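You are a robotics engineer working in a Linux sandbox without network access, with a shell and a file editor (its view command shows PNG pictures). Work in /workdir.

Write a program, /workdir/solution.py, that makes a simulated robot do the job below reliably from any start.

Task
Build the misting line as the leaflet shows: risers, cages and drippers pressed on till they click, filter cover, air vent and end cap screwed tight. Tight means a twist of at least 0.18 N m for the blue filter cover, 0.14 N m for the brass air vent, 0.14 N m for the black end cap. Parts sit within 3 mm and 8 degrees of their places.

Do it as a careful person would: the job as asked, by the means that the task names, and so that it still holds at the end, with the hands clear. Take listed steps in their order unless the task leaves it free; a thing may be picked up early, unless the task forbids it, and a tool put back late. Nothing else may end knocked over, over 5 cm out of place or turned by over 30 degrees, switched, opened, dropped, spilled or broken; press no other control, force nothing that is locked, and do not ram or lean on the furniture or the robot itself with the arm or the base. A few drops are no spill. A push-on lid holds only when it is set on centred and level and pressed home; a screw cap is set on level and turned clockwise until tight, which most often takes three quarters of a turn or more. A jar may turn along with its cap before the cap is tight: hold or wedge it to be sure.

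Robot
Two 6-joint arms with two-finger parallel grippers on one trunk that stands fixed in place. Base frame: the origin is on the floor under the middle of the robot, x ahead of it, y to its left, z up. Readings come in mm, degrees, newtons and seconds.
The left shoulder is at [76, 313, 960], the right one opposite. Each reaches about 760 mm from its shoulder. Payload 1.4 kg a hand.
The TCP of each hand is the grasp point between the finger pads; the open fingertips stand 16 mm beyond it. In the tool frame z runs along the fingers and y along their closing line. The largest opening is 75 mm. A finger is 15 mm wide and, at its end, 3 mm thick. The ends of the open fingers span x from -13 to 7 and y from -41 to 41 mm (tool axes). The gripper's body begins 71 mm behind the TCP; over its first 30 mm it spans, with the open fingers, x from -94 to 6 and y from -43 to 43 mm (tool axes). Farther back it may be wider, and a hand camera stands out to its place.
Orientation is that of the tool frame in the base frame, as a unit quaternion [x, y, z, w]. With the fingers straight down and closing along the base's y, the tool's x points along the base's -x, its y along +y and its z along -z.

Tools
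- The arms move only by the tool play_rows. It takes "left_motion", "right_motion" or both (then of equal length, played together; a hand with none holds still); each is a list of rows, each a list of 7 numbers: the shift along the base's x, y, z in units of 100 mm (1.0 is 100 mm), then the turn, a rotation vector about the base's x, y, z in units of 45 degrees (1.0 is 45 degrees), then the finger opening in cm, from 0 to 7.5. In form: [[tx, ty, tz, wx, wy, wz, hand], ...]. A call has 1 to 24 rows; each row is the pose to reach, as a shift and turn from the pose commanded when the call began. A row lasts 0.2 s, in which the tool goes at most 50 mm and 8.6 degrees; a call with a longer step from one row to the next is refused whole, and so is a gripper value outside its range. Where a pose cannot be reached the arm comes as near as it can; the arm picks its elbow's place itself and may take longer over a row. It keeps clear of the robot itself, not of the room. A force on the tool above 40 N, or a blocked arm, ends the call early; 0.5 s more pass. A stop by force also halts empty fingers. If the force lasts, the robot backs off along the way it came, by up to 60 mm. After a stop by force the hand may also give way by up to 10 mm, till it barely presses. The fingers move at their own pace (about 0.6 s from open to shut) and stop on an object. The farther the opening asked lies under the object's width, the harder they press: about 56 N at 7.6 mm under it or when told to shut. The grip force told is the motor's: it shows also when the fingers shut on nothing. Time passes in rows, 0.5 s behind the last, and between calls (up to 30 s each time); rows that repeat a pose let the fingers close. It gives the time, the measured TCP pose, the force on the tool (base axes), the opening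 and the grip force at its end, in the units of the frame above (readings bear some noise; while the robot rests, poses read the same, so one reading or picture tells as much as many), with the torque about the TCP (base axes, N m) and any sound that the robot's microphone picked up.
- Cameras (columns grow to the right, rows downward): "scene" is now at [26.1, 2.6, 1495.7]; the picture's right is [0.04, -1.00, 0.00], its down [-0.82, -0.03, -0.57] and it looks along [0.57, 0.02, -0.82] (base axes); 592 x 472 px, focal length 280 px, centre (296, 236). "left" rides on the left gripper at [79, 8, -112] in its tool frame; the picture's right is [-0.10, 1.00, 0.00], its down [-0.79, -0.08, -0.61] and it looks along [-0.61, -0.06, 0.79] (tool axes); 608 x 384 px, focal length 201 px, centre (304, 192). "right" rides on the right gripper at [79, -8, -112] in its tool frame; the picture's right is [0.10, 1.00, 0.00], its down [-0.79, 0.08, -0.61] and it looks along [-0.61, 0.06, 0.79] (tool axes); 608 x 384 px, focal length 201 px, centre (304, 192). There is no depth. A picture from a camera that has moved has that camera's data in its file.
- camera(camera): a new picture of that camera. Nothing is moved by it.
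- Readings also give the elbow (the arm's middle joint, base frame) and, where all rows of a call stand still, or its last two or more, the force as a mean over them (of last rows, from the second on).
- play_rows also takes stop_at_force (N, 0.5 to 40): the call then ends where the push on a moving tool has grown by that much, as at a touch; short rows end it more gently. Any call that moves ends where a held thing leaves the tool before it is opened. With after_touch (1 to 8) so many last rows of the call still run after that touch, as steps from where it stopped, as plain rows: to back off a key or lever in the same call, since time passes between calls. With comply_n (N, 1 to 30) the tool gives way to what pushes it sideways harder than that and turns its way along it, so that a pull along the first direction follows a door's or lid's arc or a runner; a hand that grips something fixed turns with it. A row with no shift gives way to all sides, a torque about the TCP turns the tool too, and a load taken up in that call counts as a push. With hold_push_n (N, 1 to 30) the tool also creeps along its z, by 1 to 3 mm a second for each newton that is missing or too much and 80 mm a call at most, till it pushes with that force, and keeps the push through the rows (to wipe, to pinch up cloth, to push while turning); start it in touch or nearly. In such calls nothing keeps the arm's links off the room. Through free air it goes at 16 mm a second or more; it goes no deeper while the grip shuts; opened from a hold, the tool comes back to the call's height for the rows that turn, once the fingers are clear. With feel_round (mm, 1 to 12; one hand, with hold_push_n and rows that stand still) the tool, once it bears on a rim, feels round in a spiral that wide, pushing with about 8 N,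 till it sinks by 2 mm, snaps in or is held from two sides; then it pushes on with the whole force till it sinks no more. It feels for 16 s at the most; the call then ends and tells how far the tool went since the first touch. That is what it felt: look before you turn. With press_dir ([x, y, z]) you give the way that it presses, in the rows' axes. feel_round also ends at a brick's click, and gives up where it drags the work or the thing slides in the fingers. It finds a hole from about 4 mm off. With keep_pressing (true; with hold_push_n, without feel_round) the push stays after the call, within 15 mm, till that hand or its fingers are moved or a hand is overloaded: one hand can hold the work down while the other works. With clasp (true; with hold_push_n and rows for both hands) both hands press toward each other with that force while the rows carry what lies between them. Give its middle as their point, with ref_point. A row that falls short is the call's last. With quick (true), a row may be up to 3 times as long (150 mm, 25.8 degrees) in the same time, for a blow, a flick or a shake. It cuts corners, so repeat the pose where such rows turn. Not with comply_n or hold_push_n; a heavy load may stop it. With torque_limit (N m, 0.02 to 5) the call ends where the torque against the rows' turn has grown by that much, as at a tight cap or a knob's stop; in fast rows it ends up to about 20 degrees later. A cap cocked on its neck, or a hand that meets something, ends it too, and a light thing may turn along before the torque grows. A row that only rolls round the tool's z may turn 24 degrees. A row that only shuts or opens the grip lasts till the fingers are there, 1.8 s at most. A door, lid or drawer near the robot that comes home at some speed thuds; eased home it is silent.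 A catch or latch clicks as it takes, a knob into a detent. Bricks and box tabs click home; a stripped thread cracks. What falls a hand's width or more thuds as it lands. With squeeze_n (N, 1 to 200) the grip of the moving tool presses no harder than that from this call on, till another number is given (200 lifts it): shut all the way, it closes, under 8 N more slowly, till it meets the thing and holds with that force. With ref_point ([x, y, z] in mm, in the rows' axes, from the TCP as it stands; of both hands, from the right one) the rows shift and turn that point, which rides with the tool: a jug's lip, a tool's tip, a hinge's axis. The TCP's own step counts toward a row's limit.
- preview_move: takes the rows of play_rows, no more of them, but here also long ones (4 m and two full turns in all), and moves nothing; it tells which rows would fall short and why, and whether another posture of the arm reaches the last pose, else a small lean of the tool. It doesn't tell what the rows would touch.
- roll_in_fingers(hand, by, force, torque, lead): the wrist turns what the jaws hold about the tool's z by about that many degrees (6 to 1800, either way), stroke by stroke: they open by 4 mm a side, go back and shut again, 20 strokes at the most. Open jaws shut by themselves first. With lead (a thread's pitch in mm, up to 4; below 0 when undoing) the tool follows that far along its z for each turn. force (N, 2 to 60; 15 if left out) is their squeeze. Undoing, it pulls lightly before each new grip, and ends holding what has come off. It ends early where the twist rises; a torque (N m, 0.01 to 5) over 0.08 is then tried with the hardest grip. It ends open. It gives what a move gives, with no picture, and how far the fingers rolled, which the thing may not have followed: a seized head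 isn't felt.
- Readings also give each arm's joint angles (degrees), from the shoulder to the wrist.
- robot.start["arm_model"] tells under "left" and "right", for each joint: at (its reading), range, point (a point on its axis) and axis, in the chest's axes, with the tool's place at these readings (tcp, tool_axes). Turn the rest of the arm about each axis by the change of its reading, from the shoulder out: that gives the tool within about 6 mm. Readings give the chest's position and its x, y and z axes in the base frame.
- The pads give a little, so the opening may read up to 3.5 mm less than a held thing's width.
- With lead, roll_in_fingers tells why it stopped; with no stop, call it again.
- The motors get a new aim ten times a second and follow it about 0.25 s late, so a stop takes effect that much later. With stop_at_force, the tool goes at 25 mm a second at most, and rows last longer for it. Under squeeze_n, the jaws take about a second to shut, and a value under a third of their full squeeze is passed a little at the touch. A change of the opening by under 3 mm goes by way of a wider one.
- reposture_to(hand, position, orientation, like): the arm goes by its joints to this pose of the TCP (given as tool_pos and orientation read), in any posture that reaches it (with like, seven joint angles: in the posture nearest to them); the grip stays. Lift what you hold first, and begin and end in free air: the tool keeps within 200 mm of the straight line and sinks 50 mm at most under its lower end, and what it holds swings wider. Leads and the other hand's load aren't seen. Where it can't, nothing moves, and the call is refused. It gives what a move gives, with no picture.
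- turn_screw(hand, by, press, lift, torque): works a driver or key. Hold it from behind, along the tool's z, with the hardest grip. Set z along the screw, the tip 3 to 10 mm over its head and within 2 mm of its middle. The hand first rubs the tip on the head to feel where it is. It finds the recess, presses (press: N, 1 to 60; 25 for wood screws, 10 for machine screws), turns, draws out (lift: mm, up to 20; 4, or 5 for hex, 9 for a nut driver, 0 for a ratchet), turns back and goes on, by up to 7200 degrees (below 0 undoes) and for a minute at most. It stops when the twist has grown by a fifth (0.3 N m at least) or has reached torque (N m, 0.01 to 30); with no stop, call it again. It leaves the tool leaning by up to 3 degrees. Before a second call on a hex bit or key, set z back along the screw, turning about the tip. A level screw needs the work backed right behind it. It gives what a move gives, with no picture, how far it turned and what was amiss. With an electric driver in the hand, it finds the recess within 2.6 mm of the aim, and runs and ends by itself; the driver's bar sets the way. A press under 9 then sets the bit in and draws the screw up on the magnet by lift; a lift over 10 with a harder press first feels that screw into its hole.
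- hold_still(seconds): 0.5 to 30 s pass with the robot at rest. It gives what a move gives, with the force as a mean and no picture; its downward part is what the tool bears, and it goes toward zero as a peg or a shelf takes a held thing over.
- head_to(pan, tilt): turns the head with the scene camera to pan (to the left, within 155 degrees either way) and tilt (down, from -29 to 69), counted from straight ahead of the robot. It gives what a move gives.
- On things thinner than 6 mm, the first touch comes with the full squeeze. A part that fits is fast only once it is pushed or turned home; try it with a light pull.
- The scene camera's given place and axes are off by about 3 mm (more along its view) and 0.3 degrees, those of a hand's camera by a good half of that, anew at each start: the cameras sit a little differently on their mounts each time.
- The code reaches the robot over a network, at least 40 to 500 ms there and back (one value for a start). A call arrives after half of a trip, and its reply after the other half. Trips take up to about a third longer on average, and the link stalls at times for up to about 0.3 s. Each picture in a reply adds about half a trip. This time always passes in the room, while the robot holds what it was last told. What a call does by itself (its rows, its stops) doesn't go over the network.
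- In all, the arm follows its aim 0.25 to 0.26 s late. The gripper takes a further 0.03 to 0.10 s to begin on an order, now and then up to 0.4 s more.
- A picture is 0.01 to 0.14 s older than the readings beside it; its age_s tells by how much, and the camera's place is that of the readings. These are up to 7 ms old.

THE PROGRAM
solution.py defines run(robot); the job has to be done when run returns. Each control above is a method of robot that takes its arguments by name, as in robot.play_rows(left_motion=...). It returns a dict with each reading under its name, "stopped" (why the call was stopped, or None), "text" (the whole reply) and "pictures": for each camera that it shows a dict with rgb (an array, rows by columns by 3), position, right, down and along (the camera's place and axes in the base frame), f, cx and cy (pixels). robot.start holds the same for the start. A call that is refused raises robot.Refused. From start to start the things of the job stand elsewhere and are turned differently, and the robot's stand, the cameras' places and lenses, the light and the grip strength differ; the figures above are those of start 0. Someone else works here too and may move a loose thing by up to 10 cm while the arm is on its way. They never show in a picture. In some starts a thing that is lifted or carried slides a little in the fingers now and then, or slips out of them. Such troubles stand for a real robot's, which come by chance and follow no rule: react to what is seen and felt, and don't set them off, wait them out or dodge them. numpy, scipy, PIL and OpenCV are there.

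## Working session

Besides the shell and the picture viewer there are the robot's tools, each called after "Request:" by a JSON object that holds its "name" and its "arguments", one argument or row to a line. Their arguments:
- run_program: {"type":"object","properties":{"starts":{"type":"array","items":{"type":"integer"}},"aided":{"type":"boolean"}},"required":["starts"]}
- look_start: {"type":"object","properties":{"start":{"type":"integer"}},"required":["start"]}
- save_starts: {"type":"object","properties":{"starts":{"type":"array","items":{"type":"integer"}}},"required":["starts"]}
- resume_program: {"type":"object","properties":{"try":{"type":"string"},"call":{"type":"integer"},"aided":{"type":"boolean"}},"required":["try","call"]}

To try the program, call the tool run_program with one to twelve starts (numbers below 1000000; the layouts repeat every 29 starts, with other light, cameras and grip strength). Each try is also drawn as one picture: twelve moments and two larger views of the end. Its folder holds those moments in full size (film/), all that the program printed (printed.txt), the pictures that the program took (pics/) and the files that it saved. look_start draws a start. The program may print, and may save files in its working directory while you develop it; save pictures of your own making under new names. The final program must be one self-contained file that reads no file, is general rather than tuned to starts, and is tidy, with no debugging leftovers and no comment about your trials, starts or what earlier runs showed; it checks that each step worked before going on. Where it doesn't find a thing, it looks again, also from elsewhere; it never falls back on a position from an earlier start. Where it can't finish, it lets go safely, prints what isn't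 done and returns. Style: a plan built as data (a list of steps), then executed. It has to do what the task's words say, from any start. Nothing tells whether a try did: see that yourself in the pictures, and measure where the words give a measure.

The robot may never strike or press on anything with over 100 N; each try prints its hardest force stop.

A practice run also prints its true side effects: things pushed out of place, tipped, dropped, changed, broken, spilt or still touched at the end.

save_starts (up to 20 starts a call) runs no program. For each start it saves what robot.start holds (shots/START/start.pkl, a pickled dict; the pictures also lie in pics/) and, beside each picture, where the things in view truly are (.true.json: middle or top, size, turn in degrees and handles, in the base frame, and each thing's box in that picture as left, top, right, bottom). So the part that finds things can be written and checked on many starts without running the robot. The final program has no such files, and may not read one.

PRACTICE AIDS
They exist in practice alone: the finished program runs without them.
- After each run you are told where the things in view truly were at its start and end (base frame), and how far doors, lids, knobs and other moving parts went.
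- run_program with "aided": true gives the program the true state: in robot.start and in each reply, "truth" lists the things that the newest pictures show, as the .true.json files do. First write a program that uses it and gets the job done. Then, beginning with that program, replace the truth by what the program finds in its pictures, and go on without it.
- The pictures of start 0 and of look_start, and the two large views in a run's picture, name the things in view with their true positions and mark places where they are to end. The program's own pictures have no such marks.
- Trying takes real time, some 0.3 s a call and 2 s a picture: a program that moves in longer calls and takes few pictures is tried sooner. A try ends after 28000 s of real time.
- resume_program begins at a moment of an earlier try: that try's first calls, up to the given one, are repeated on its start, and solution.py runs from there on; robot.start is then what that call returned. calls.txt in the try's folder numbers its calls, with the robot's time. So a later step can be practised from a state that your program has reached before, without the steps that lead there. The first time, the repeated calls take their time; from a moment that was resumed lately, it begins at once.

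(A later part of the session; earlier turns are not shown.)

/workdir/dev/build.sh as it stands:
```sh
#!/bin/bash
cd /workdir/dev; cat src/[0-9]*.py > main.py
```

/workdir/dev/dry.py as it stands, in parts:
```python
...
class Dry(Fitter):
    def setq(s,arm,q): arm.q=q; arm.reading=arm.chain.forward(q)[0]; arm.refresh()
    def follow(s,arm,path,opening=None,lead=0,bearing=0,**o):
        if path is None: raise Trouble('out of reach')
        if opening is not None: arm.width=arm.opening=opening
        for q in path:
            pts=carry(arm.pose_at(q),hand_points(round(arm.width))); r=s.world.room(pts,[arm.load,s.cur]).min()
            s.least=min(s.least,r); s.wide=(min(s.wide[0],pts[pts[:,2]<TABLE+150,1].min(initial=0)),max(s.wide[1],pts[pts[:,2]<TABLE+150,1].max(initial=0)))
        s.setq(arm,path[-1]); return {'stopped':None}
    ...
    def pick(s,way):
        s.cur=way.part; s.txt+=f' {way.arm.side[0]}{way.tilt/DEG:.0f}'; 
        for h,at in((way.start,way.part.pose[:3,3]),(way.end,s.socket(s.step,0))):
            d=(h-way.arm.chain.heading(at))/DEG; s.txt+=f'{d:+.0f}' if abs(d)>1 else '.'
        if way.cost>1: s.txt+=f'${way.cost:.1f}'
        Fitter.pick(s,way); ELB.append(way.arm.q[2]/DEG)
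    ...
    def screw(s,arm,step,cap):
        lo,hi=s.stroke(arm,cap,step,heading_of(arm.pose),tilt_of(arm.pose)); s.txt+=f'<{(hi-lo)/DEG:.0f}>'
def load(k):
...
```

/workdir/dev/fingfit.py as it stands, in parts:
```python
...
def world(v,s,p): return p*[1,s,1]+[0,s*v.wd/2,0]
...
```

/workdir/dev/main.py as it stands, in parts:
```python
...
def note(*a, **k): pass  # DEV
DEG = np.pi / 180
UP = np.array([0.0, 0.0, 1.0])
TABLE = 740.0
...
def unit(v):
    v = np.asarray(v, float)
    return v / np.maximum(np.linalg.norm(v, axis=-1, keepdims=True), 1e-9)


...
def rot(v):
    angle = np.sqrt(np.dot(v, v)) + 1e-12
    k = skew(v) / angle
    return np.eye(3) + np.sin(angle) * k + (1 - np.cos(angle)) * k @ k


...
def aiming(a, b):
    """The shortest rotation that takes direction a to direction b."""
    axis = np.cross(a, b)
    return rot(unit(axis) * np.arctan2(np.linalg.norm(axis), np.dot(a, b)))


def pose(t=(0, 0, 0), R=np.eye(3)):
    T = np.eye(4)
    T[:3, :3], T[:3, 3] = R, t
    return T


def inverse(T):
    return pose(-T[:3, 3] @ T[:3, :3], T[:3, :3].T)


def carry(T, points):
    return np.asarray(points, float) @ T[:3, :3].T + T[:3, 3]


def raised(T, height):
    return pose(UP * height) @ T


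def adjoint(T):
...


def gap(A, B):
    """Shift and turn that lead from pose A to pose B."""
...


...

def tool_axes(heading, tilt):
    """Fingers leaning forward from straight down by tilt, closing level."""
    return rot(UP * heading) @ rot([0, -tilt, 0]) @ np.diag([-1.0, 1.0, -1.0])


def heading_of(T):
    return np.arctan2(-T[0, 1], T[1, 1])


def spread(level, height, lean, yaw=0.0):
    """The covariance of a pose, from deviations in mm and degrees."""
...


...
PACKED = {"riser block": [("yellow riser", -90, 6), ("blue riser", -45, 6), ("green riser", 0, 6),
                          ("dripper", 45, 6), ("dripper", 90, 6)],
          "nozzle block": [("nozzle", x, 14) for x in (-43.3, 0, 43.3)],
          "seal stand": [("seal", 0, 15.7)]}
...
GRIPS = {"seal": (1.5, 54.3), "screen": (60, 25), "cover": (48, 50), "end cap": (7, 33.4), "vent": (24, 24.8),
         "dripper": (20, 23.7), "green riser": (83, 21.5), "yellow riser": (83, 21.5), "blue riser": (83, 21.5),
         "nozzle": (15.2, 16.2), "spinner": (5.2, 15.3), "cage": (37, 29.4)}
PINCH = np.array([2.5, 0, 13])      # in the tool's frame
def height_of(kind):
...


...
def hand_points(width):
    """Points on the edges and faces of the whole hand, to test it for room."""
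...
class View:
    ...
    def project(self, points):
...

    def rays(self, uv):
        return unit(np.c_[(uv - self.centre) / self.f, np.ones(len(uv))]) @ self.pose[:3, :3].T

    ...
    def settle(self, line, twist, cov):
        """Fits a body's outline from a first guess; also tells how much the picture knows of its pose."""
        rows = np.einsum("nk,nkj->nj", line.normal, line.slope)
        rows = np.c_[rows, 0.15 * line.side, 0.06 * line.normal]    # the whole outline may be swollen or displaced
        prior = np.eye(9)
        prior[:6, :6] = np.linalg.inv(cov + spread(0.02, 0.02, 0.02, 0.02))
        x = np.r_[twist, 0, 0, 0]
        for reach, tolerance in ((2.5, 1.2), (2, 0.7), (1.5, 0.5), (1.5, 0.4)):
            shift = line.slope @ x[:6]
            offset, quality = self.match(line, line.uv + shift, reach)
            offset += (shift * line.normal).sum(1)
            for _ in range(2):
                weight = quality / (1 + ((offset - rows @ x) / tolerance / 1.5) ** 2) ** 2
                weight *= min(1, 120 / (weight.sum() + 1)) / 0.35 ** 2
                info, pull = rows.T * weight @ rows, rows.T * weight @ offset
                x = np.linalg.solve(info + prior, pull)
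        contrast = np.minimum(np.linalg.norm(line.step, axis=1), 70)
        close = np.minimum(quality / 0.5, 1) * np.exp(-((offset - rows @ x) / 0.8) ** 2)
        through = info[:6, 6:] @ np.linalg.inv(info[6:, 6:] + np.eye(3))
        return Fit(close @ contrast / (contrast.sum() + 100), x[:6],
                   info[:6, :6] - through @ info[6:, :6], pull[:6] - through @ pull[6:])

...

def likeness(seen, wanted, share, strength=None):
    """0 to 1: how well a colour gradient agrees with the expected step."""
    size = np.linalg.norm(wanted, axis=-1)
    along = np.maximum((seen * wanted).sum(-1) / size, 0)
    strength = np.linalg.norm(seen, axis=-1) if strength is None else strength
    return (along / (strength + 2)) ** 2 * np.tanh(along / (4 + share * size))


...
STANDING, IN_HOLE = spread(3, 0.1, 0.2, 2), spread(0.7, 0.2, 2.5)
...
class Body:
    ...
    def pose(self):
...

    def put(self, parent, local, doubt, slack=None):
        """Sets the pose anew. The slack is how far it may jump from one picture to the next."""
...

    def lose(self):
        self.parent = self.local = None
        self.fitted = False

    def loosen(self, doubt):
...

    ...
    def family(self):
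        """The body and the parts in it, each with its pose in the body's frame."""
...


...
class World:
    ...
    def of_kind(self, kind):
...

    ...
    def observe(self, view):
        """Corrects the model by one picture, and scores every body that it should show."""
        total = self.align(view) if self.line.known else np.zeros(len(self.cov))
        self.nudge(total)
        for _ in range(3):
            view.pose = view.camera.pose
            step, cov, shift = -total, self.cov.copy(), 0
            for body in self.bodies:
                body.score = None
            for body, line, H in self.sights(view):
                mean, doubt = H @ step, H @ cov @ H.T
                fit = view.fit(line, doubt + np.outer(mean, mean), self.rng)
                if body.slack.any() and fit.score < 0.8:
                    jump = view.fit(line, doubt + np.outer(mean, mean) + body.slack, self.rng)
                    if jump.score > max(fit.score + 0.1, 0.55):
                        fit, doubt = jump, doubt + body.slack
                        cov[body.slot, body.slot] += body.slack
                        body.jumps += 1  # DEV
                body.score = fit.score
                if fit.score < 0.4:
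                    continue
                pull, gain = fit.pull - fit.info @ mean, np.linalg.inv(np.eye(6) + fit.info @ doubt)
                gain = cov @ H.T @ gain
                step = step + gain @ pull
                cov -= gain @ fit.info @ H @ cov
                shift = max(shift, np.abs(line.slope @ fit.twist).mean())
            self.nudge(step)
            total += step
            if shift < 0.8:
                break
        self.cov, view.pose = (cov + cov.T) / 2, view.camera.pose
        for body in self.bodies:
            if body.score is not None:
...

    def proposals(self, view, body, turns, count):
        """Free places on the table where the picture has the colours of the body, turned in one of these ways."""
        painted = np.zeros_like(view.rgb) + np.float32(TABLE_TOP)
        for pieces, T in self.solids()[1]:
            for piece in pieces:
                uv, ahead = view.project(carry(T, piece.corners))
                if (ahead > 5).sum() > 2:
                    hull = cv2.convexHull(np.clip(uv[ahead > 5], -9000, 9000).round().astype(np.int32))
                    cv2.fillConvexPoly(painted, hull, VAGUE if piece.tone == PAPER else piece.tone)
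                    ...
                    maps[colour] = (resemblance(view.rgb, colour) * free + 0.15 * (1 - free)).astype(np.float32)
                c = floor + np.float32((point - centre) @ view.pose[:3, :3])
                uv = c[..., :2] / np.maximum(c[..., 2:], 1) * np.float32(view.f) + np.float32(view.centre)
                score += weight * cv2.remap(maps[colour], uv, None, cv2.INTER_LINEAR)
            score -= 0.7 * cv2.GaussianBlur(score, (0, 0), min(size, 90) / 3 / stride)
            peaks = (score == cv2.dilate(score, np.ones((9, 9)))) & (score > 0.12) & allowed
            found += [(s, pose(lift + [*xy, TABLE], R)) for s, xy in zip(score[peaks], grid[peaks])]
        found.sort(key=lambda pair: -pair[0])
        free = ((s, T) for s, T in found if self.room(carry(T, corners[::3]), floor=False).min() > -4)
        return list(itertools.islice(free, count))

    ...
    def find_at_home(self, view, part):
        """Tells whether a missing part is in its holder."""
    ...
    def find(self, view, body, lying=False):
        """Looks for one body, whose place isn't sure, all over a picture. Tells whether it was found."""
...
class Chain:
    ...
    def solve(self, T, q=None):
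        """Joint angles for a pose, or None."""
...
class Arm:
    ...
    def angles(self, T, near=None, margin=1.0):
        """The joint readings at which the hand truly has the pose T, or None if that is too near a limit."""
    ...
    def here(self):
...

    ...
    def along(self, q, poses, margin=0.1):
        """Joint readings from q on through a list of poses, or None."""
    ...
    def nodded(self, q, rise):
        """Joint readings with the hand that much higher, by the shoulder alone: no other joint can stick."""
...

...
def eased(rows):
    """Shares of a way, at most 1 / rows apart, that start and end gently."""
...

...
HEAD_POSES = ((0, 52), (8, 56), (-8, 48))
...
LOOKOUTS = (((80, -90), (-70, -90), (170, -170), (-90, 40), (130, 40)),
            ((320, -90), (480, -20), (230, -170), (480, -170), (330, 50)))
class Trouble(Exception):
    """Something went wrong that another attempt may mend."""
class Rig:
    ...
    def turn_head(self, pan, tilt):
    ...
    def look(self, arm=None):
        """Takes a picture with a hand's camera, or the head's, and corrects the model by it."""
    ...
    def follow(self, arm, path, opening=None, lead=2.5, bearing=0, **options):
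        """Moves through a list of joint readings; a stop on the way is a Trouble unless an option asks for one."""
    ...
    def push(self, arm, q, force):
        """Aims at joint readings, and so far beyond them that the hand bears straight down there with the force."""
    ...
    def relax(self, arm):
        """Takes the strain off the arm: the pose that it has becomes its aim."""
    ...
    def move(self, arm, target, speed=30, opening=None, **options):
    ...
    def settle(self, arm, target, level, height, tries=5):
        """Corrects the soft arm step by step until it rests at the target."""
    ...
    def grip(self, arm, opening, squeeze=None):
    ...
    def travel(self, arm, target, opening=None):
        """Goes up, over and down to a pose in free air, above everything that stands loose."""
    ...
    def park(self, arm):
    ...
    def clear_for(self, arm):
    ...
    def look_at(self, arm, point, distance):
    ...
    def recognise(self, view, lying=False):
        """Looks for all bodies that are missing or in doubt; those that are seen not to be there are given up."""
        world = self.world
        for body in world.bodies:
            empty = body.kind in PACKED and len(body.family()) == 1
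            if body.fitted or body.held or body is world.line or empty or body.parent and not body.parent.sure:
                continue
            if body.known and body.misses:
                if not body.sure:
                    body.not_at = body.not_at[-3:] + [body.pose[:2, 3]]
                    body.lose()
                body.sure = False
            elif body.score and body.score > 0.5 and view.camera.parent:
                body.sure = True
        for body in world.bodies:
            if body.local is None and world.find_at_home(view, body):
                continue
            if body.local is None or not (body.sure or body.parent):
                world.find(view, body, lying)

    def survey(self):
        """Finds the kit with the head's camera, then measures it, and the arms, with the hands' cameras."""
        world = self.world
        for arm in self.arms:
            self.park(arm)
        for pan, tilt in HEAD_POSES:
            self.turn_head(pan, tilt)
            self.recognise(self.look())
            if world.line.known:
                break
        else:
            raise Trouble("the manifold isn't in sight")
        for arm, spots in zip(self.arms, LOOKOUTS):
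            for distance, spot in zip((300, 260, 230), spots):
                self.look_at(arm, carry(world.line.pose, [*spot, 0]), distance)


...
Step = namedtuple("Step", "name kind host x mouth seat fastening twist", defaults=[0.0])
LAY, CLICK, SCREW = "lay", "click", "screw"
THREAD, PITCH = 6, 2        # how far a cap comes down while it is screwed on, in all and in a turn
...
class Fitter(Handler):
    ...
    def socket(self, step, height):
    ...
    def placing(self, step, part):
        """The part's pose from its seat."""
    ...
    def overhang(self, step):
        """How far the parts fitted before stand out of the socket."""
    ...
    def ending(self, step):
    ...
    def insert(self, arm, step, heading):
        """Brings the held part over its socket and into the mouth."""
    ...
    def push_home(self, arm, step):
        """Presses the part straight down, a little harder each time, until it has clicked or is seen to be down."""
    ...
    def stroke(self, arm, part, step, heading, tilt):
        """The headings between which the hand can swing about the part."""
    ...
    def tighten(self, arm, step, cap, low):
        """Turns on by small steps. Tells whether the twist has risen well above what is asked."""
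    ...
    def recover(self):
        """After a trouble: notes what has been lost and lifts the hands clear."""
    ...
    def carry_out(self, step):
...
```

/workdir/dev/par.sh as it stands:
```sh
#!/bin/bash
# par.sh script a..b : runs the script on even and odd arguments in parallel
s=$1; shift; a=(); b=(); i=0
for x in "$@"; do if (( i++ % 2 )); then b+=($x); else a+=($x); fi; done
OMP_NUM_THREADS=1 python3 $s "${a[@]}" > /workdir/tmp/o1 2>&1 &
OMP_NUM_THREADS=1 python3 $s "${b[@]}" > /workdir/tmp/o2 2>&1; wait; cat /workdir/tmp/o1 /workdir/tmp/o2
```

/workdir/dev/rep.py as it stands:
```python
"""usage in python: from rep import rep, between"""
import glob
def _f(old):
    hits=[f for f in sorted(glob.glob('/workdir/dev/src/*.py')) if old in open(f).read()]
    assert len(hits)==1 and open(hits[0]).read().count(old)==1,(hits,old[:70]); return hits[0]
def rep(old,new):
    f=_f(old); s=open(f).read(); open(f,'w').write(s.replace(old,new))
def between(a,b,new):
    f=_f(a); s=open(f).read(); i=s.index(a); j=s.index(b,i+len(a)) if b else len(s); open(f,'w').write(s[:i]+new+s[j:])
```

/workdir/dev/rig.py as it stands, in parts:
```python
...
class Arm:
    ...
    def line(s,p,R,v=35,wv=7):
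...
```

```bash
cd /workdir/runs; for k in seal screen cover "end cap" vent dripper riser nozzle spinner cage; do echo -n "$k: "; cat 025_*/log.txt | grep " left part=.*$k" | sed -E 's/.*:([0-9.]+) at=\[([^]]*)\] lean=\[([^]]*)\].*/\1 \2 \3/' | python3 -c "
import sys,numpy as np
r=[[float(t) if t not in('-','') else 0 for t in l.split()] for l in sys.stdin]
print(' '.join(f'{x[0]:.2f}/{np.hypot(x[1],x[2]):.1f}/{x[3]:+.1f}/{np.hypot(x[4],x[5]):.0f}' for x in r))"; done; sed -n '/## seal/,/## screen/p' 025_start9/log.txt | cut -c1-140 | head -40
```

```text
seal: 0.73/0.6/-0.0/1 0.69/0.6/-0.0/1 0.74/0.6/+0.1/0 0.74/0.5/+0.1/0 0.72/0.5/+0.2/1 0.74/0.7/+0.4/0 0.74/0.6/+0.3/1
screen: 0.84/0.7/-0.4/1 0.88/0.2/-0.2/0 0.84/0.4/-0.1/0 0.78/0.3/-0.0/0 0.85/0.4/-0.5/1 0.85/0.7/-1.0/1 0.87/0.5/-0.1/1 0.78/0.2/-0.6/1
cover: 0.86/0.4/+0.1/0 0.86/0.3/+0.1/0 0.88/0.4/-0.1/1 0.81/0.2/-0.2/0 0.88/0.3/-0.1/0 0.86/0.5/+0.0/0 0.80/0.1/+0.1/1 0.65/0.2/-0.6/1
end cap: 0.68/0.6/+0.4/4 0.67/0.2/+0.0/1 0.67/0.0/-0.2/0 0.58/0.1/+0.4/2 0.61/0.4/-0.1/2 0.65/0.3/+0.0/2 0.66/0.3/+0.1/1
vent: 0.82/0.0/+0.5/0 0.86/0.0/+0.5/0 0.81/0.4/+0.0/1 0.81/0.1/+0.5/0 0.87/0.2/-0.2/2 0.78/0.3/-0.2/1
dripper: 0.69/0.2/+0.4/0 0.74/0.1/+0.7/1 0.79/0.1/+0.4/1 0.79/0.1/+0.2/1 0.71/0.1/+0.1/0 0.74/0.2/+0.6/1 0.69/0.2/+0.1/0 0.67/0.1/+0.5/1 0.72/0.2/+0.5/1 0.75/0.1/+0.4/0 0.76/0.1/+0.6/1 0.71/0.1/+0.8/2
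riser: 0.81/0.2/+0.1/0 0.72/0.2/+0.1/0 0.87/0.1/+0.1/0 0.80/0.0/-0.2/0 0.67/0.1/+0.3/0 0.81/0.1/+0.4/0 0.85/0.1/+0.3/1 0.69/0.1/+0.4/1 0.83/0.1/+0.2/0 0.85/0.1/+0.5/0 0.75/0.2/+0.2/0 0.84/0.1/+0.2/0 0.87/0.1/+0.2/0 0.71/0.1/+0.6/1 0.83/0.1/+0.1/0 0.83/0.1/+0.1/0 0.75/0.1/-0.2/0 0.85/0.1/+0.4/0
nozzle: 0.53/0.7/+0.1/1 0.51/0.5/-0.7/1 0.82/0.1/+0.1/0 0.65/0.3/-0.1/1 0.73/0.1/+0.3/0 0.88/0.4/+0.3/0 0.64/0.2/-0.0/1 0.79/0.1/+0.2/0 0.78/0.1/+0.2/1 0.51/0.1/-0.1/1 0.84/0.2/-0.0/1 0.75/0.1/+0.3/0 0.60/0.1/-0.1/1 0.81/0.1/+0.2/0
spinner: 0.92/0.4/-0.2/1 0.89/1.1/+1.0/1 0.52/1.5/+4.6/3 0.11/1.5/+4.6/3 0.86/0.6/-0.3/1 0.90/0.3/+0.2/2 0.93/0.1/-0.1/0 0.89/0.4/+0.3/1 0.84/0.2/+0.0/1 0.61/0.5/+0.1/0 0.64/0.2/+0.3/1 0.73/0.5/+0.0/1 0.86/0.3/-0.0/2
cage: 0.63/0.6/+0.5/0 0.68/0.3/+0.0/0 0.67/0.4/-0.1/0 0.57/0.2/+0.1/1 0.70/0.0/-0.0/0 0.67/0.3/-0.1/0 0.65/0.3/-0.0/0 0.63/0.1/-0.1/0 0.56/0.2/+0.0/0 0.61/0.6/+0.1/0 0.64/0.1/-0.1/0 0.66/0.3/-0.2/0 0.60/0.1/+0.2/1 0.73/0.2/+0.1/0 0.69/0.1/+0.1/0
## seal state 17 t=41.1 real=51 cpu=13
  [17] way arm=left cost=0.05 angles=[35.0 -16.3 -6.9]
  [20] hover part=seal:0.86 moved=[-0.15 -0.11 -0.08]
  [25] around part=seal:0.00 off=[-0.98 0.35 -2.2]
  [25] trouble step=seal what=the seal isn't between the fingers
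  [28] way arm=left cost=0.05 angles=[35.0 -16.4 -7.0]
  [31] hover part=seal:0.87 moved=[0.1 -0.05 -0.03]
  [38] around part=seal:0.00 off=[0.71 -0.48 -1.5]
  [38] trouble step=seal what=the seal isn't between the fingers
  [41] way arm=left cost=0.05 angles=[35.0 -16.4 -7.0]
  [44] hover part=seal:0.87 moved=[0.05 -0.02 -0.04]
  [49] around part=seal:0.00 off=[0.51 0.41 -2.0]
  [49] trouble step=seal what=the seal isn't between the fingers
  [52] way arm=left cost=0.05 angles=[35.0 -16.4 -7.0]
  [55] hover part=seal:0.87 moved=[0.04 -0.01 -0.03]
  [62] around part=seal:0.47 off=[-0.56 -0.77 -1.1]
  [65] grip width=53.00
  [67] held part=seal:0.70 width=53.00 shift=[0.06 -0.03 0.11 -0.1 1.8 0.07]
  [70] held part=seal:0.79 width=53.00 shift=[-0.11 -0.01 0.09 0.04 -0.1 -0.03]
  [75] held part=seal:0.76 width=53.00 shift=[-0.07 -0.05 0.08 -0.01 0.04 0.01]
  [81] rim aim=[1.8 0.45 3.1] nod=[2.0 0.03 0.59] at=[1.6 -0.83 0.16] force=[-0.2 -0.2 5.2] elbow=71.70
  [89] in aim=[1.1 -0.57 4.6] nod=[0.13 -0.14 -1.8] at=[-0.31 -0.32 -7.1] force=[1.6 -0.3 1.3] elbow=72.90
  [92] push n=2 at=[0.23 1.1 2.9] force=[-2.7 0.1 3.6] part=seal:0.31
  [94] push n=4 at=[0.14 1.2 2.8] force=[1.9 0.9 7.1] part=seal:0.29
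  [94] trouble step=seal what=the seal doesn't go home
  [100] held part=seal:0.78 width=53.00 shift=[-0.01 0 0 -0 -0.01 0]
  [102] held part=seal:0.77 width=53.00 shift=[-0 -0.01 0.01 -0.01 0.02 0.01]
  [106] rim aim=[0.95 0.09 4.2] nod=[-0.38 1.3 0.02] at=[-0.43 0.62 -0.11] force=[-0.6 -0.7 5.2] elbow=72.60
  [112] in aim=[0.46 -0.03 3.0] nod=[-0.06 0.9 -0.89] at=[-0.88 0.5 -5.5] force=[1.1 -0.7 0.1] elbow=72.70
  [115] push n=2 at=[-0.34 0.79 2.6] force=[-0.4 0.2 5.4] part=seal:0.40
  [119] left part=seal:0.74 at=[-0.39 -0.39 0.27] lean=[0.14 0.76]
## screen state 119 t=176.4 real=161 cpu=20
```

```bash
cd /workdir/dev; python3 ov.py 025 90 9:25 38 8:45 65 9:94
```

```text
9:25 manifold:0.81 vent:0.74 screen:0.72 yellow riser:0.74 blue riser:0.82
38 manifold:0.79 vent:0.74 screen:0.76 yellow riser:0.77 blue riser:0.82
8:45 manifold:0.67 cover:0.92 seal*:0.33
65 manifold:0.65 cover:0.91 seal*:0.27
9:94 manifold:0.68 seal*:0.29
```

View /workdir/tmp/a.png

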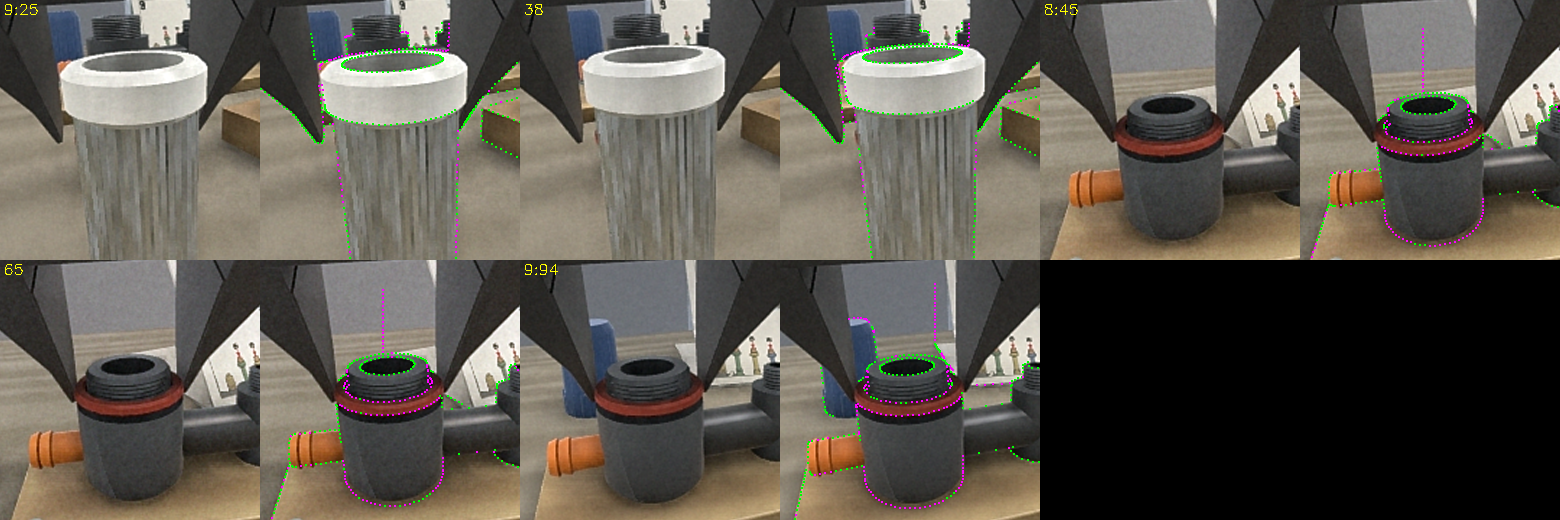

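```bash
cd /workdir/dev; cp -r src ../tmp/src_025; python3 - <<'E'
from rep import rep, between
# geometry
between('def tool_axes(heading, tilt):','def heading_of','''def tool_axes(heading, tilt, cant=0.0):
    """Fingers leaning by tilt from straight down: toward the heading and closing level, or cant to its left."""
    return rot(UP * (heading + cant)) @ rot([0, -tilt, 0]) @ rot(-UP * cant) @ np.diag([-1.0, 1.0, -1.0])


''')
rep('"green riser": (83, 21.5), "yellow riser": (83, 21.5), "blue riser": (83, 21.5),','"green riser": (84, 21.7), "yellow riser": (84, 21.7), "blue riser": (84, 21.7),')
# vision
rep('''        contrast = np.minimum(np.linalg.norm(line.step, axis=1), 70)
        close =''','''        close =''')
rep('''close @ contrast / (contrast.sum() + 100), x[:6],''','''close @ contrast(line) / (contrast(line).sum() + 100), x[:6],''')
rep('''def likeness(seen''','''def contrast(line):
    return np.minimum(np.linalg.norm(line.step, axis=1), 70)


def likeness(seen''')
# world
between('''                if body.slack.any() and fit.score < 0.8:''','''                pull, gain =''','''                if body.slack.any() and fit.score < 0.8:
                    wide = doubt + np.outer(mean, mean) + body.slack
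                    jump = view.fit(line, wide, self.rng)
                    odds = jump.twist @ np.linalg.solve(wide + 1e-6 * np.eye(6), jump.twist)
                    if jump.score - 0.015 * odds > max(fit.score + 0.1, 0.52):
                        fit, doubt = jump, doubt + body.slack
                        cov[body.slot, body.slot] += body.slack
                        body.jumps += 1  # DEV
                if fit.score < 0.4:
                    body.score = fit.score if contrast(line).sum() > 600 else None
                    continue
                body.score = fit.score
''')
between('''        for body in self.bodies:
            if body.score is not None:
                body.misses =''','    def proposals','''        for body in self.bodies:
            if body.score is not None and not self.line.missed():
                body.misses = body.misses + 1 if body.missed() else 0

''')
rep('''    def lose(self):''','''    def missed(self):
        """Whether the last picture should have shown the body, but showed neither it nor a part in it."""
        best = max(member.score or 0 for member, _ in self.family())
        return self.score is not None and best < (0.25 if self.sure else 0.45)

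    def lose(self):''')
rep('''        free = ((s, T) for s, T in found if self.room(carry(T, corners[::3]), floor=False).min() > -4)
''','''        inside = middle + (corners[::3] - middle) * 0.7
        free = ((s, T) for s, T in found if self.room(carry(T, inside), floor=False).min() > -2
                and (body.kind not in PACKED or view.shows(carry(T, corners))))
''')
rep('''    def rays(self, uv):''','''    def shows(self, points):
        uv, ahead = self.project(points)
        return (ahead > 20).all() and (uv > 0).all() and (uv < self.corner).all()

    def rays(self, uv):''')
between('''        world = self.world
        for body in world.bodies:
            empty =''','    def survey','''        world = self.world
        loose = [body for body in world.bodies if not (body.fitted or body.held or body is world.line and body.known)
                 and (body.kind not in PACKED or any(part.parent is body for part in world.bodies))]
        for body in loose:
            if body.known and body.misses > body.sure and not (body.parent and body.parent.misses):
                body.not_at = [] if body.sure else body.not_at[-3:] + [body.pose[:2, 3]]
                body.lose()
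            elif view.camera.parent and (body.score or 0) > 0.5:
                body.sure = True
        for body in loose:
            if body.home:
                if body.local is None and body.home[0].known and not world.find_at_home(view, body):
                    world.find(view, body, lying)
            elif not body.known or body.missed() or not (body.sure or body.parent):
                world.find(view, body, lying)

''')
E
cat > src/7_handling.py <<'E'
# ---------------------------------------------------------------- picking and placing

# A hold is the pose of a part in the tool's frame; start and end are the hand's headings at the ends of a carry.
Way = namedtuple("Way", "cost part arm hold start end")
SWINGS = np.radians([0, 6, -6, 12, -12, 25, -25, 40, -40, 55, -55, 70, -70, 90, -90])
TILTS = np.radians([35, 40, 30, 45, 25, 50, 55, 20, 58, 61, 63, 65])
CANTS = np.radians([0, -30, 30])
GAPE = 13       # how much wider than a part the fingers open to take it
PARTING = 8     # and to let it go


def holding(kind, tilt, cant=0.0):
    """The hold on an upright part of fingers that lean like that."""
    R = tool_axes(0, tilt, cant)
    return inverse(pose(UP * GRIPS[kind][0] - R @ PINCH, R))


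def bringing(hold, foot, heading):
    """The tool's pose that sets a part, held like that, upright with its foot there."""
    R = tool_axes(heading, 0)
    R = aiming(R @ hold[:3, 2], UP) @ R
    return pose(foot - R @ hold[:3, 3], R)


class Handler(Rig):
    """Picks parts up and brings them to places."""

    def ease(self, arm, T, width, ignore, rise, bend=0):
        """How awkward it is to come straight down to a pose: 0 at best, None if it can't be done."""
        q = arm.angles(T)
        top = None if q is None else arm.angles(raised(T, rise), q)
        if top is None or q[2] < bend:
            return None
        points, share = hand_points(round(width)), 1.5
        need = np.minimum(0.2 + 0.12 * np.linalg.norm(points - PINCH - points * [0, 1, 0], axis=1), 11)
        for height in (0, 12, 30, 55, 85):
            share = min(share, (self.world.room(carry(raised(T, height), points), ignore) / need).min())
            if share < 0.5:
                return None
        return 1.5 - share + max(0.0, 60 - min(q[2], top[2]) / DEG) / 50

    def stance(self, arm, part, hold, foot, gape=GAPE, rise=40):
        """The cost and the heading of the best way to hold the part at a place, or None."""
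        best, cant = None, np.arctan(-hold[1, 2] / hold[0, 2])
        for swing in SWINGS:
            heading, cost = arm.chain.heading(foot) + swing - cant, 0.25 * abs(swing)
            if best and cost > best[0]:
                break
            awkward = self.ease(arm, bringing(hold, foot, heading), GRIPS[part.kind][1] + gape, [part], rise)
            if awkward is not None and (not best or cost + awkward < best[0]):
                best = (cost + awkward, heading)
        return best

    def way(self, parts, ending, source=None, cant=0.0):
        """The best Way to carry one of the parts; ending(arm, part, hold) gives the stance at the far end."""
        best = None
        for tilt, arm in itertools.product(TILTS, self.arms):
            cost, hold = 0.6 * abs(tilt - TILTS[0]), holding(parts[0].kind, tilt, cant)
            if best and cost > best.cost:
                continue
            starts = [(self.stance(arm, part, hold, part.pose[:3, 3] if source is None else source), part)
                      for part in parts]
            start, part = min([pair for pair in starts if pair[0]], key=lambda pair: pair[0], default=(None, None))
            end = start and ending(arm, part, hold)
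            if end and (not best or cost + start[0] + end[0] < best.cost):
                best = Way(cost + start[0] + end[0], part, arm, hold, start[1], end[1])
        return best

    def stock(self, kind):
        return [part for part in self.world.of_kind(kind) if part.known and not part.fitted]

    def search(self, kind):
        """Looks for parts of a kind, with the head's camera and then from one place after another with the hands'."""
        for arm in self.arms:
            self.park(arm)
        for pan, tilt in HEAD_POSES:
            self.turn_head(pan, tilt)
            self.recognise(self.look())
            if self.stock(kind):
                return self.stock(kind)
        for arm, spots in zip(self.arms, LOOKOUTS):
            for spot in spots:
                self.look_at(arm, carry(self.world.line.pose, [*spot, 0]), 230)
                if self.stock(kind):
                    return self.stock(kind)
        raise Trouble(f"no {kind} is in sight")

    def free_spots(self, part):
        """Places on the table with room around them, those in easiest reach of both hands first."""
        spots = np.array([(x, y, TABLE) for x in range(370, 560, 15) for y in range(-300, 301, 15)], float)
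        room = np.min([self.world.room(spots + [x, y, 8], [part], floor=False)
                       for x, y in ((0, 0), (-25, 0), (0, 22), (0, -22))], axis=0)
        spots = spots[room > 27]
        return spots[np.argsort(np.linalg.norm(spots[:, :2] - [430, 0], axis=1))]

    def relay(self, parts, ending):
        """A Way to a spot on the table from which a part can go on, with that spot."""
        for cant, part in itertools.product(CANTS, parts):
            if self.way([part], lambda *_: (0, 0), cant=cant):
                for spot in self.free_spots(part)[::5][:24]:
                    way = self.way([part], lambda arm, _, hold: self.stance(arm, part, hold, spot), cant=cant)
                    if way and self.way([part], ending, spot):
                        return way, spot
        raise Trouble(f"no way to bring a {parts[0].kind} to its place")

    def approach(self, way):
        """Brings the open fingers down around a part."""
        part, arm, (pinch, width) = way.part, way.arm, GRIPS[way.part.kind]
        above = height_of(part.kind) - pinch + 22

        def target(height=0.0):
            return bringing(way.hold, part.pose[:3, 3] + UP * height, way.start)

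        self.clear_for(arm)
        self.travel(arm, target(above + 6), width + GAPE)
        planned = part.pose[:3, 3]
        self.recognise(self.look(arm))
        note('hover', part=part, moved=part.pose[:3, 3] - planned if part.known else None)  # DEV
        if not part.known or part.misses or np.linalg.norm(part.pose[:3, 3] - planned) > 8:
            raise Trouble(f"the {part.kind} isn't where it was")
        self.settle(arm, target(above), 1.5, 5)
        self.move(arm, target(7), 12)
        self.settle(arm, target(1), 1.0, 1.5)
        self.look(arm)
        note('around', part=part, off=gap(arm.pose, target())[:3])  # DEV
        if part.missed():
            raise Trouble(f"the {part.kind} isn't between the fingers")
        self.settle(arm, target(), 0.8, 0.9)

    def pick(self, way):
        part, arm = way.part, way.arm
        self.approach(way)
        local, opening, canted = inverse(arm.pose) @ part.pose, arm.opening, abs(way.hold[1, 2]) > 0.1
        self.grip(arm, 0, 200)
        note('grip', width=arm.width)  # DEV
        if abs(arm.width + 1.4 - GRIPS[part.kind][1]) > (6 if canted else 2.4):
            self.grip(arm, opening)
            part.loosen(part.slack)
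            raise Trouble(f"the grip on the {part.kind} is wrong")
        if part.parent and part.parent.kind in PACKED:
            part.parent.loosen(spread(1.5, 0, 0, 1))
        arm.hold(part, local, canted)
        self.move(arm, raised(arm.pose, 24), 8)
        self.inspect(arm)

    def inspect(self, arm):
        """Makes sure that the hand still holds its part, and measures how."""
        part = arm.load
        before = part.local  # DEV
        if arm.width < GRIPS[part.kind][1] / 2:
            raise Trouble(f"the {part.kind} has slipped out")
        self.look(arm)
        if part.missed():
            note('unseen', part=part)  # DEV
            part.put(arm, arm.gripped, part.slack / 9, 4 * part.slack)
            self.look(arm)
            part.slack = part.slack / 4
        note('held', part=part, width=arm.width, shift=gap(before, part.local) * [1, 1, 1, 57, 57, 57])  # DEV

    def open_on(self, arm, part):
        self.relax(arm)
        self.grip(arm, max(GRIPS[part.kind][1], arm.width) + PARTING)
        arm.load = None

    def rise(self, arm, part):
        """Lifts the open fingers off a part, and looks at it."""
        self.move(arm, raised(arm.pose, height_of(part.kind) - GRIPS[part.kind][0] + 25), 10)
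        self.look(arm)

    def set_down(self, arm, spot, heading):
        part = arm.load
        self.travel(arm, bringing(part.local, spot + UP * 22, heading))
        self.inspect(arm)
        self.move(arm, bringing(part.local, spot + UP * 3, heading), 8)
        self.settle(arm, bringing(part.local, spot + UP * 2, heading), 3, 2)
        self.push(arm, arm.nodded(arm.here(), TABLE - part.pose[2, 3]), 1.5)
        self.open_on(arm, part)
        part.put(None, pose([*part.pose[:2, 3], TABLE]), STANDING)
        self.rise(arm, part)


E
python3 - <<'E'
from rep import rep, between
between('    def hold(self, part, local):','    def points(self','''    def hold(self, part, local, canted=False):
        """The fingers have centred the part between them. It can still slide, and turn about the pinch."""
        def play(slide, side, roll, pitch):
            at_pinch = adjoint(pose(UP * GRIPS[part.kind][0]))
            return at_pinch @ np.diag([slide, side, slide, roll * DEG, pitch * DEG, 0]) ** 2 @ at_pinch.T

        if canted:
            part.put(self, local, play(1.5, 1.5, 5, 5), play(3, 3, 12, 12))
        else:
            up = unit(local[:3, 2] * [1, 0, 1])
            part.put(self, pose(local[:3, 3] * [1, 0, 1], np.c_[np.cross([0, 1, 0], up), [0, 1, 0], up]),
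                     play(0.6, 0.25, 1.0, 1.5), play(2.5, 0.2, 1.0, 6))
        self.load, self.gripped, part.fitted = part, part.local, False

''')
rep('''self.opening, self.lead = self.width, np.zeros(6)''','''self.opening, self.lead, self.gripped = self.width, np.zeros(6), None''')
# job
between('    def ending(self, step):','    def insert(self','''    def ending(self, step):
        def stance(arm, part, hold):
            rise = step.mouth - step.seat + self.overhang(step) + 26
            best = self.stance(arm, part, hold, self.socket(step, step.seat), PARTING, rise)
            if best and step.fastening == SCREW:
                low, high = self.stroke(arm, part, hold, step, best[1])
                return (best[0] + 2 / (high - low), best[1]) if high - low > 24 * DEG else None
            return best
        return stance

    def fetch(self, step):
        """Gets a part for the step into a hand, by way of the table where no hand reaches both places."""
        for arm in self.arms:
            if arm.load:
                stance = abs(arm.load.local[1, 2]) < 0.1 and self.ending(step)(arm, arm.load, arm.load.local)
                if stance:
                    return arm, stance[1]
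                self.put_back(arm)
        for _ in range(2):
            parts = self.stock(step.kind) or self.search(step.kind)
            way, spot = self.way(parts, self.ending(step)), None
            if way is None:
                way, spot = self.relay(parts, self.ending(step))
            note('way', arm=way.arm.side, cost=way.cost, angles=np.degrees([np.arccos(-way.hold[2, 2]), *way[4:]]), spot=spot)  # DEV
            self.pick(way)
            if spot is None:
                return way.arm, way.end
            self.set_down(way.arm, spot, way.end)
        raise Trouble(f"the {step.kind} can't be brought to its place")

    def put_back(self, arm):
        """Puts the held part into its holder, or on a free spot of the table."""
        part = arm.load
        note('put back', part=part)  # DEV
        if part.home:
            holder, (x, _, seat) = part.home[0], part.home[1][:3, 3]
            step = Step("", part.kind, holder.kind, x, height_of(holder.kind), seat, LAY)
            stance = self.ending(step)(arm, part, part.local)
            if stance:
                self.insert(arm, step, stance[1])
                self.push_home(arm, step)
                self.open_on(arm, part)
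                part.put(*part.home, IN_HOLE)
                return self.rise(arm, part)
        for spot in self.free_spots(part):
            stance = self.stance(arm, part, part.local, spot)
            if stance:
                return self.set_down(arm, spot, stance[1])
        raise Trouble(f"there is no place to put the {part.kind} down")

''')
rep('return bringing(arm, self.socket(step, step.mouth) + UP * height, heading)','return bringing(arm.load.local, self.socket(step, step.mouth) + UP * height, heading)')
rep('arm.angles(bringing(arm, mouth, heading), arm.here(), margin=0.1)','arm.angles(bringing(arm.load.local, mouth, heading), arm.here(), margin=0.1)')
rep('seated = bringing(arm, self.socket','seated = bringing(part.local, self.socket')
rep('''            if "snap" in self.heard if step.fastening == CLICK else np.linalg.norm(place) < 2.8:
                return
''','''            down = np.hypot(*place[:2]) < 2.8 and place[2] < (4.5 if step.fastening == LAY else 2.8)
            if "snap" in self.heard if step.fastening == CLICK else down:
                return
''')
between('    def stroke(self, arm','    def tighten(self','''    def stroke(self, arm, cap, hold, step, heading):
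        """The headings between which the hand can swing about a cap, with room and with its elbow bent."""
        free = [self.ease(arm, bringing(hold, self.socket(step, step.seat), heading + swing),
                          GRIPS[cap.kind][1] + PARTING, [cap], 12, 42 * DEG) is not None for swing in STROKE]
        middle = len(STROKE) // 2
        left, right = ((side + [False]).index(False) for side in (free[middle + 1:], free[middle - 1::-1]))
        return heading + STROKE[middle - right], heading + STROKE[middle + left]

    def swing(self, arm, cap, hold, end, speed, **options):
        """Swings the hand about a cap, to a heading; slowly where the elbow has far to go."""
        start, q = heading_of(arm.pose), arm.here()
        for rows in abs(end - start) / speed / DEG * np.array([1, 1.4, 2]):
            path = arm.along(q, [bringing(hold, cap.pose[:3, 3], start + (end - start) * share) for share in eased(rows)])
            if path is None or np.abs(np.diff(path, axis=0))[:, 2].max() < 0.75 * speed * DEG:
                break
        return self.follow(arm, path and path + path[-1:] * 2, **options)

    def screw(self, arm, step, cap):
        """Turns a cap clockwise, stroke by stroke, until it is tight. The fingers begin and end open."""
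        hold, turned = holding(cap.kind, np.arccos(-arm.pose[2, 2])), 0
        low, high = self.stroke(arm, cap, hold, step, heading_of(arm.pose))
        note('stroke', range=np.degrees([low, high]), tilt=np.arccos(-arm.pose[2, 2]) / DEG)  # DEV
        if high - low < 19 * DEG:
            raise Trouble(f"there is no room to turn the {cap.kind}")
        for count in range(int(1700 * DEG / (high - low + 0.1) * 1.3)):
            self.swing(arm, cap, hold, high, 7)
            if count < 2 or count % 4 == 0:
                self.look(arm)
            self.settle(arm, bringing(hold, cap.pose[:3, 3], high), 1.5, 2.5, 3)
            self.grip(arm, 0)
            if abs(arm.width + 1.4 - GRIPS[cap.kind][1]) > 3:
                self.open_on(arm, cap)
                raise Trouble(f"the grip on the {cap.kind} is wrong")
            start, tight = heading_of(arm.pose), False
            while not tight and heading_of(arm.pose) > low + 12 * DEG:
                if not self.swing(arm, cap, hold, low + 3 * DEG, 5, lead=0, bearing=1.5,
                                  torque_limit=0.3 if turned > 800 * DEG else 0.45)["stopped"]:
                    break
                tight = self.tighten(arm, step, cap, low)
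            turn = start - heading_of(arm.pose)
            turned += turn
            note('turn', turned=turned / DEG, part=cap, at=self.placing(step, cap)[:3, 3], off=carry(arm.pose, PINCH) - carry(cap.pose, UP * GRIPS[cap.kind][0]), torque=arm.torque, force=arm.force, w=arm.width)  # DEV
            cap.local = raised(cap.local, -min(PITCH * turn / (2 * np.pi), max(self.placing(step, cap)[2, 3], 0)))
            cap.loosen(spread(0, 0.3, 0))
            self.open_on(arm, cap)
            if tight:
                return
        raise Trouble(f"the {cap.kind} doesn't get tight")

''')
between('    def fit(self, step):','    def recover(self','''    def begun(self, step):
        """The Way to a cap that an earlier attempt has left on its thread, or None."""
        caps = [cap for cap in self.stock(step.kind) if step.fastening == SCREW and not cap.held
                and np.linalg.norm(self.placing(step, cap)[:3, 3] - UP * THREAD / 2) < THREAD]
        return self.way(caps, self.ending(step)) if caps else None

    def fit(self, step):
        host, seat, way = self.parts[step.host], pose((step.x, 0, step.seat)), self.begun(step)
        if way:
            arm, part = way.arm, way.part
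            self.approach(way)
        else:
            arm, heading = self.fetch(step)
            part = arm.load
            self.insert(arm, step, heading)
            self.push_home(arm, step)
            self.open_on(arm, part)
            part.put(host, raised(seat, THREAD), spread(0.3, 0.7, 1), spread(0.5, 1.5, 2))
        if step.fastening == SCREW:
            self.screw(arm, step, part)
        part.put(host, seat, spread(0.4, 1, 1.5), spread(2, 5, 5))
        if step.fastening == CLICK:
            self.accept(step, part)
        self.rise(arm, part)
        note('left', part=part, at=self.placing(step, part)[:3, 3], lean=np.degrees(self.placing(step, part)[:2, 2]))  # DEV
        if not part.fitted:
            self.confirm(arm, step, part)

    def accept(self, step, part):
        part.fitted, self.parts[step.name] = True, part
        seat = part.local if step.fastening == LAY else pose((step.x, 0, step.seat))
        part.put(part.parent, seat, spread(0.3, 0.3, 0.7))

    def confirm(self, arm, step, part):
        """Makes sure by sight that a part which has been let go sits in its place."""
        for again in (True, False):
            place = self.placing(step, part)
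            if (part.score or 0) > 0.33 and np.linalg.norm(place[:3, 3]) < 3 and place[2, 2] > np.cos(8 * DEG):
                return self.accept(step, part)
            if again:
                self.rise(arm, part)
        if part.missed():
            part.lose()
        raise Trouble(f"the {step.kind} doesn't sit in its place")

''')
between('''    def carry_out(self, step):''','COLOURS =','''    def carry_out(self, step):
        for attempt in range(ATTEMPTS):
            try:
                if attempt:
                    self.recover()
                if step.name not in self.parts:
                    self.fit(step)
                return True
            except Trouble as trouble:
                print(f"{step.name}: {trouble}")
                note('trouble', step=step.name, what=str(trouble), heard=self.heard)  # DEV
        return False


''')
rep('''STROKE = np.radians''','''ATTEMPTS = 7
STROKE = np.radians''')
E
sed -i 's/    def follow(s,arm,path,opening=None,lead=0,bearing=0,\*\*o):/    def follow(s,arm,path,opening=None,lead=0,bearing=0,**o):/; s/{way.tilt\/DEG:.0f}/{np.arccos(-way.hold[2,2])\/DEG:.0f}{"c"*int(abs(way.hold[1,2])>.1)}/; s/lo,hi=s.stroke(arm,cap,step,heading_of(arm.pose),tilt_of(arm.pose));/lo,hi=s.stroke(arm,cap,holding(cap.kind,np.arccos(-arm.pose[2,2])),step,heading_of(arm.pose));/' dry.py; ./build.sh; python3 -c "
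from main import *
h=holding('cage',1.0,-.5); print(np.arctan(-h[1,2]/h[0,2]), np.abs(bringing(h,0*UP,.3)[:3,:3]-tool_axes(.3,1.,-.5)).max())"; ./par.sh dry.py 4 15 2 11
```

```text
-0.4999999999999238 2.0616841567289157e-13
4 27s/3 [-326.  443.] elb [32. 63. 67. 75.] cover l50..$1.1<120> | end cap r40..$1.1<110> | vent l40.+25$2.5<50> | blue cage r61c+36+43$1.4 r55..
2 25s/2 [-393.  435.] elb [31. 61. 67. 75.] cover l55..$1.4<120> | end cap r45..$1.1<110> | vent l40.+25$2.5<50>
15 28s/3 [-389.  391.] elb [32. 63. 68. 76.] cover l45..$1.1<120> | end cap r40..$1.1<110> | vent l40.+25$2.5<50> | blue cage r63c+36+43$2.5 r55..
11 25s/2 [-346.  441.] elb [43. 64. 67. 76.] cover l50..$1.1<120> | end cap r40..$1.1<110> | vent l40.+25$2.7<45>
```

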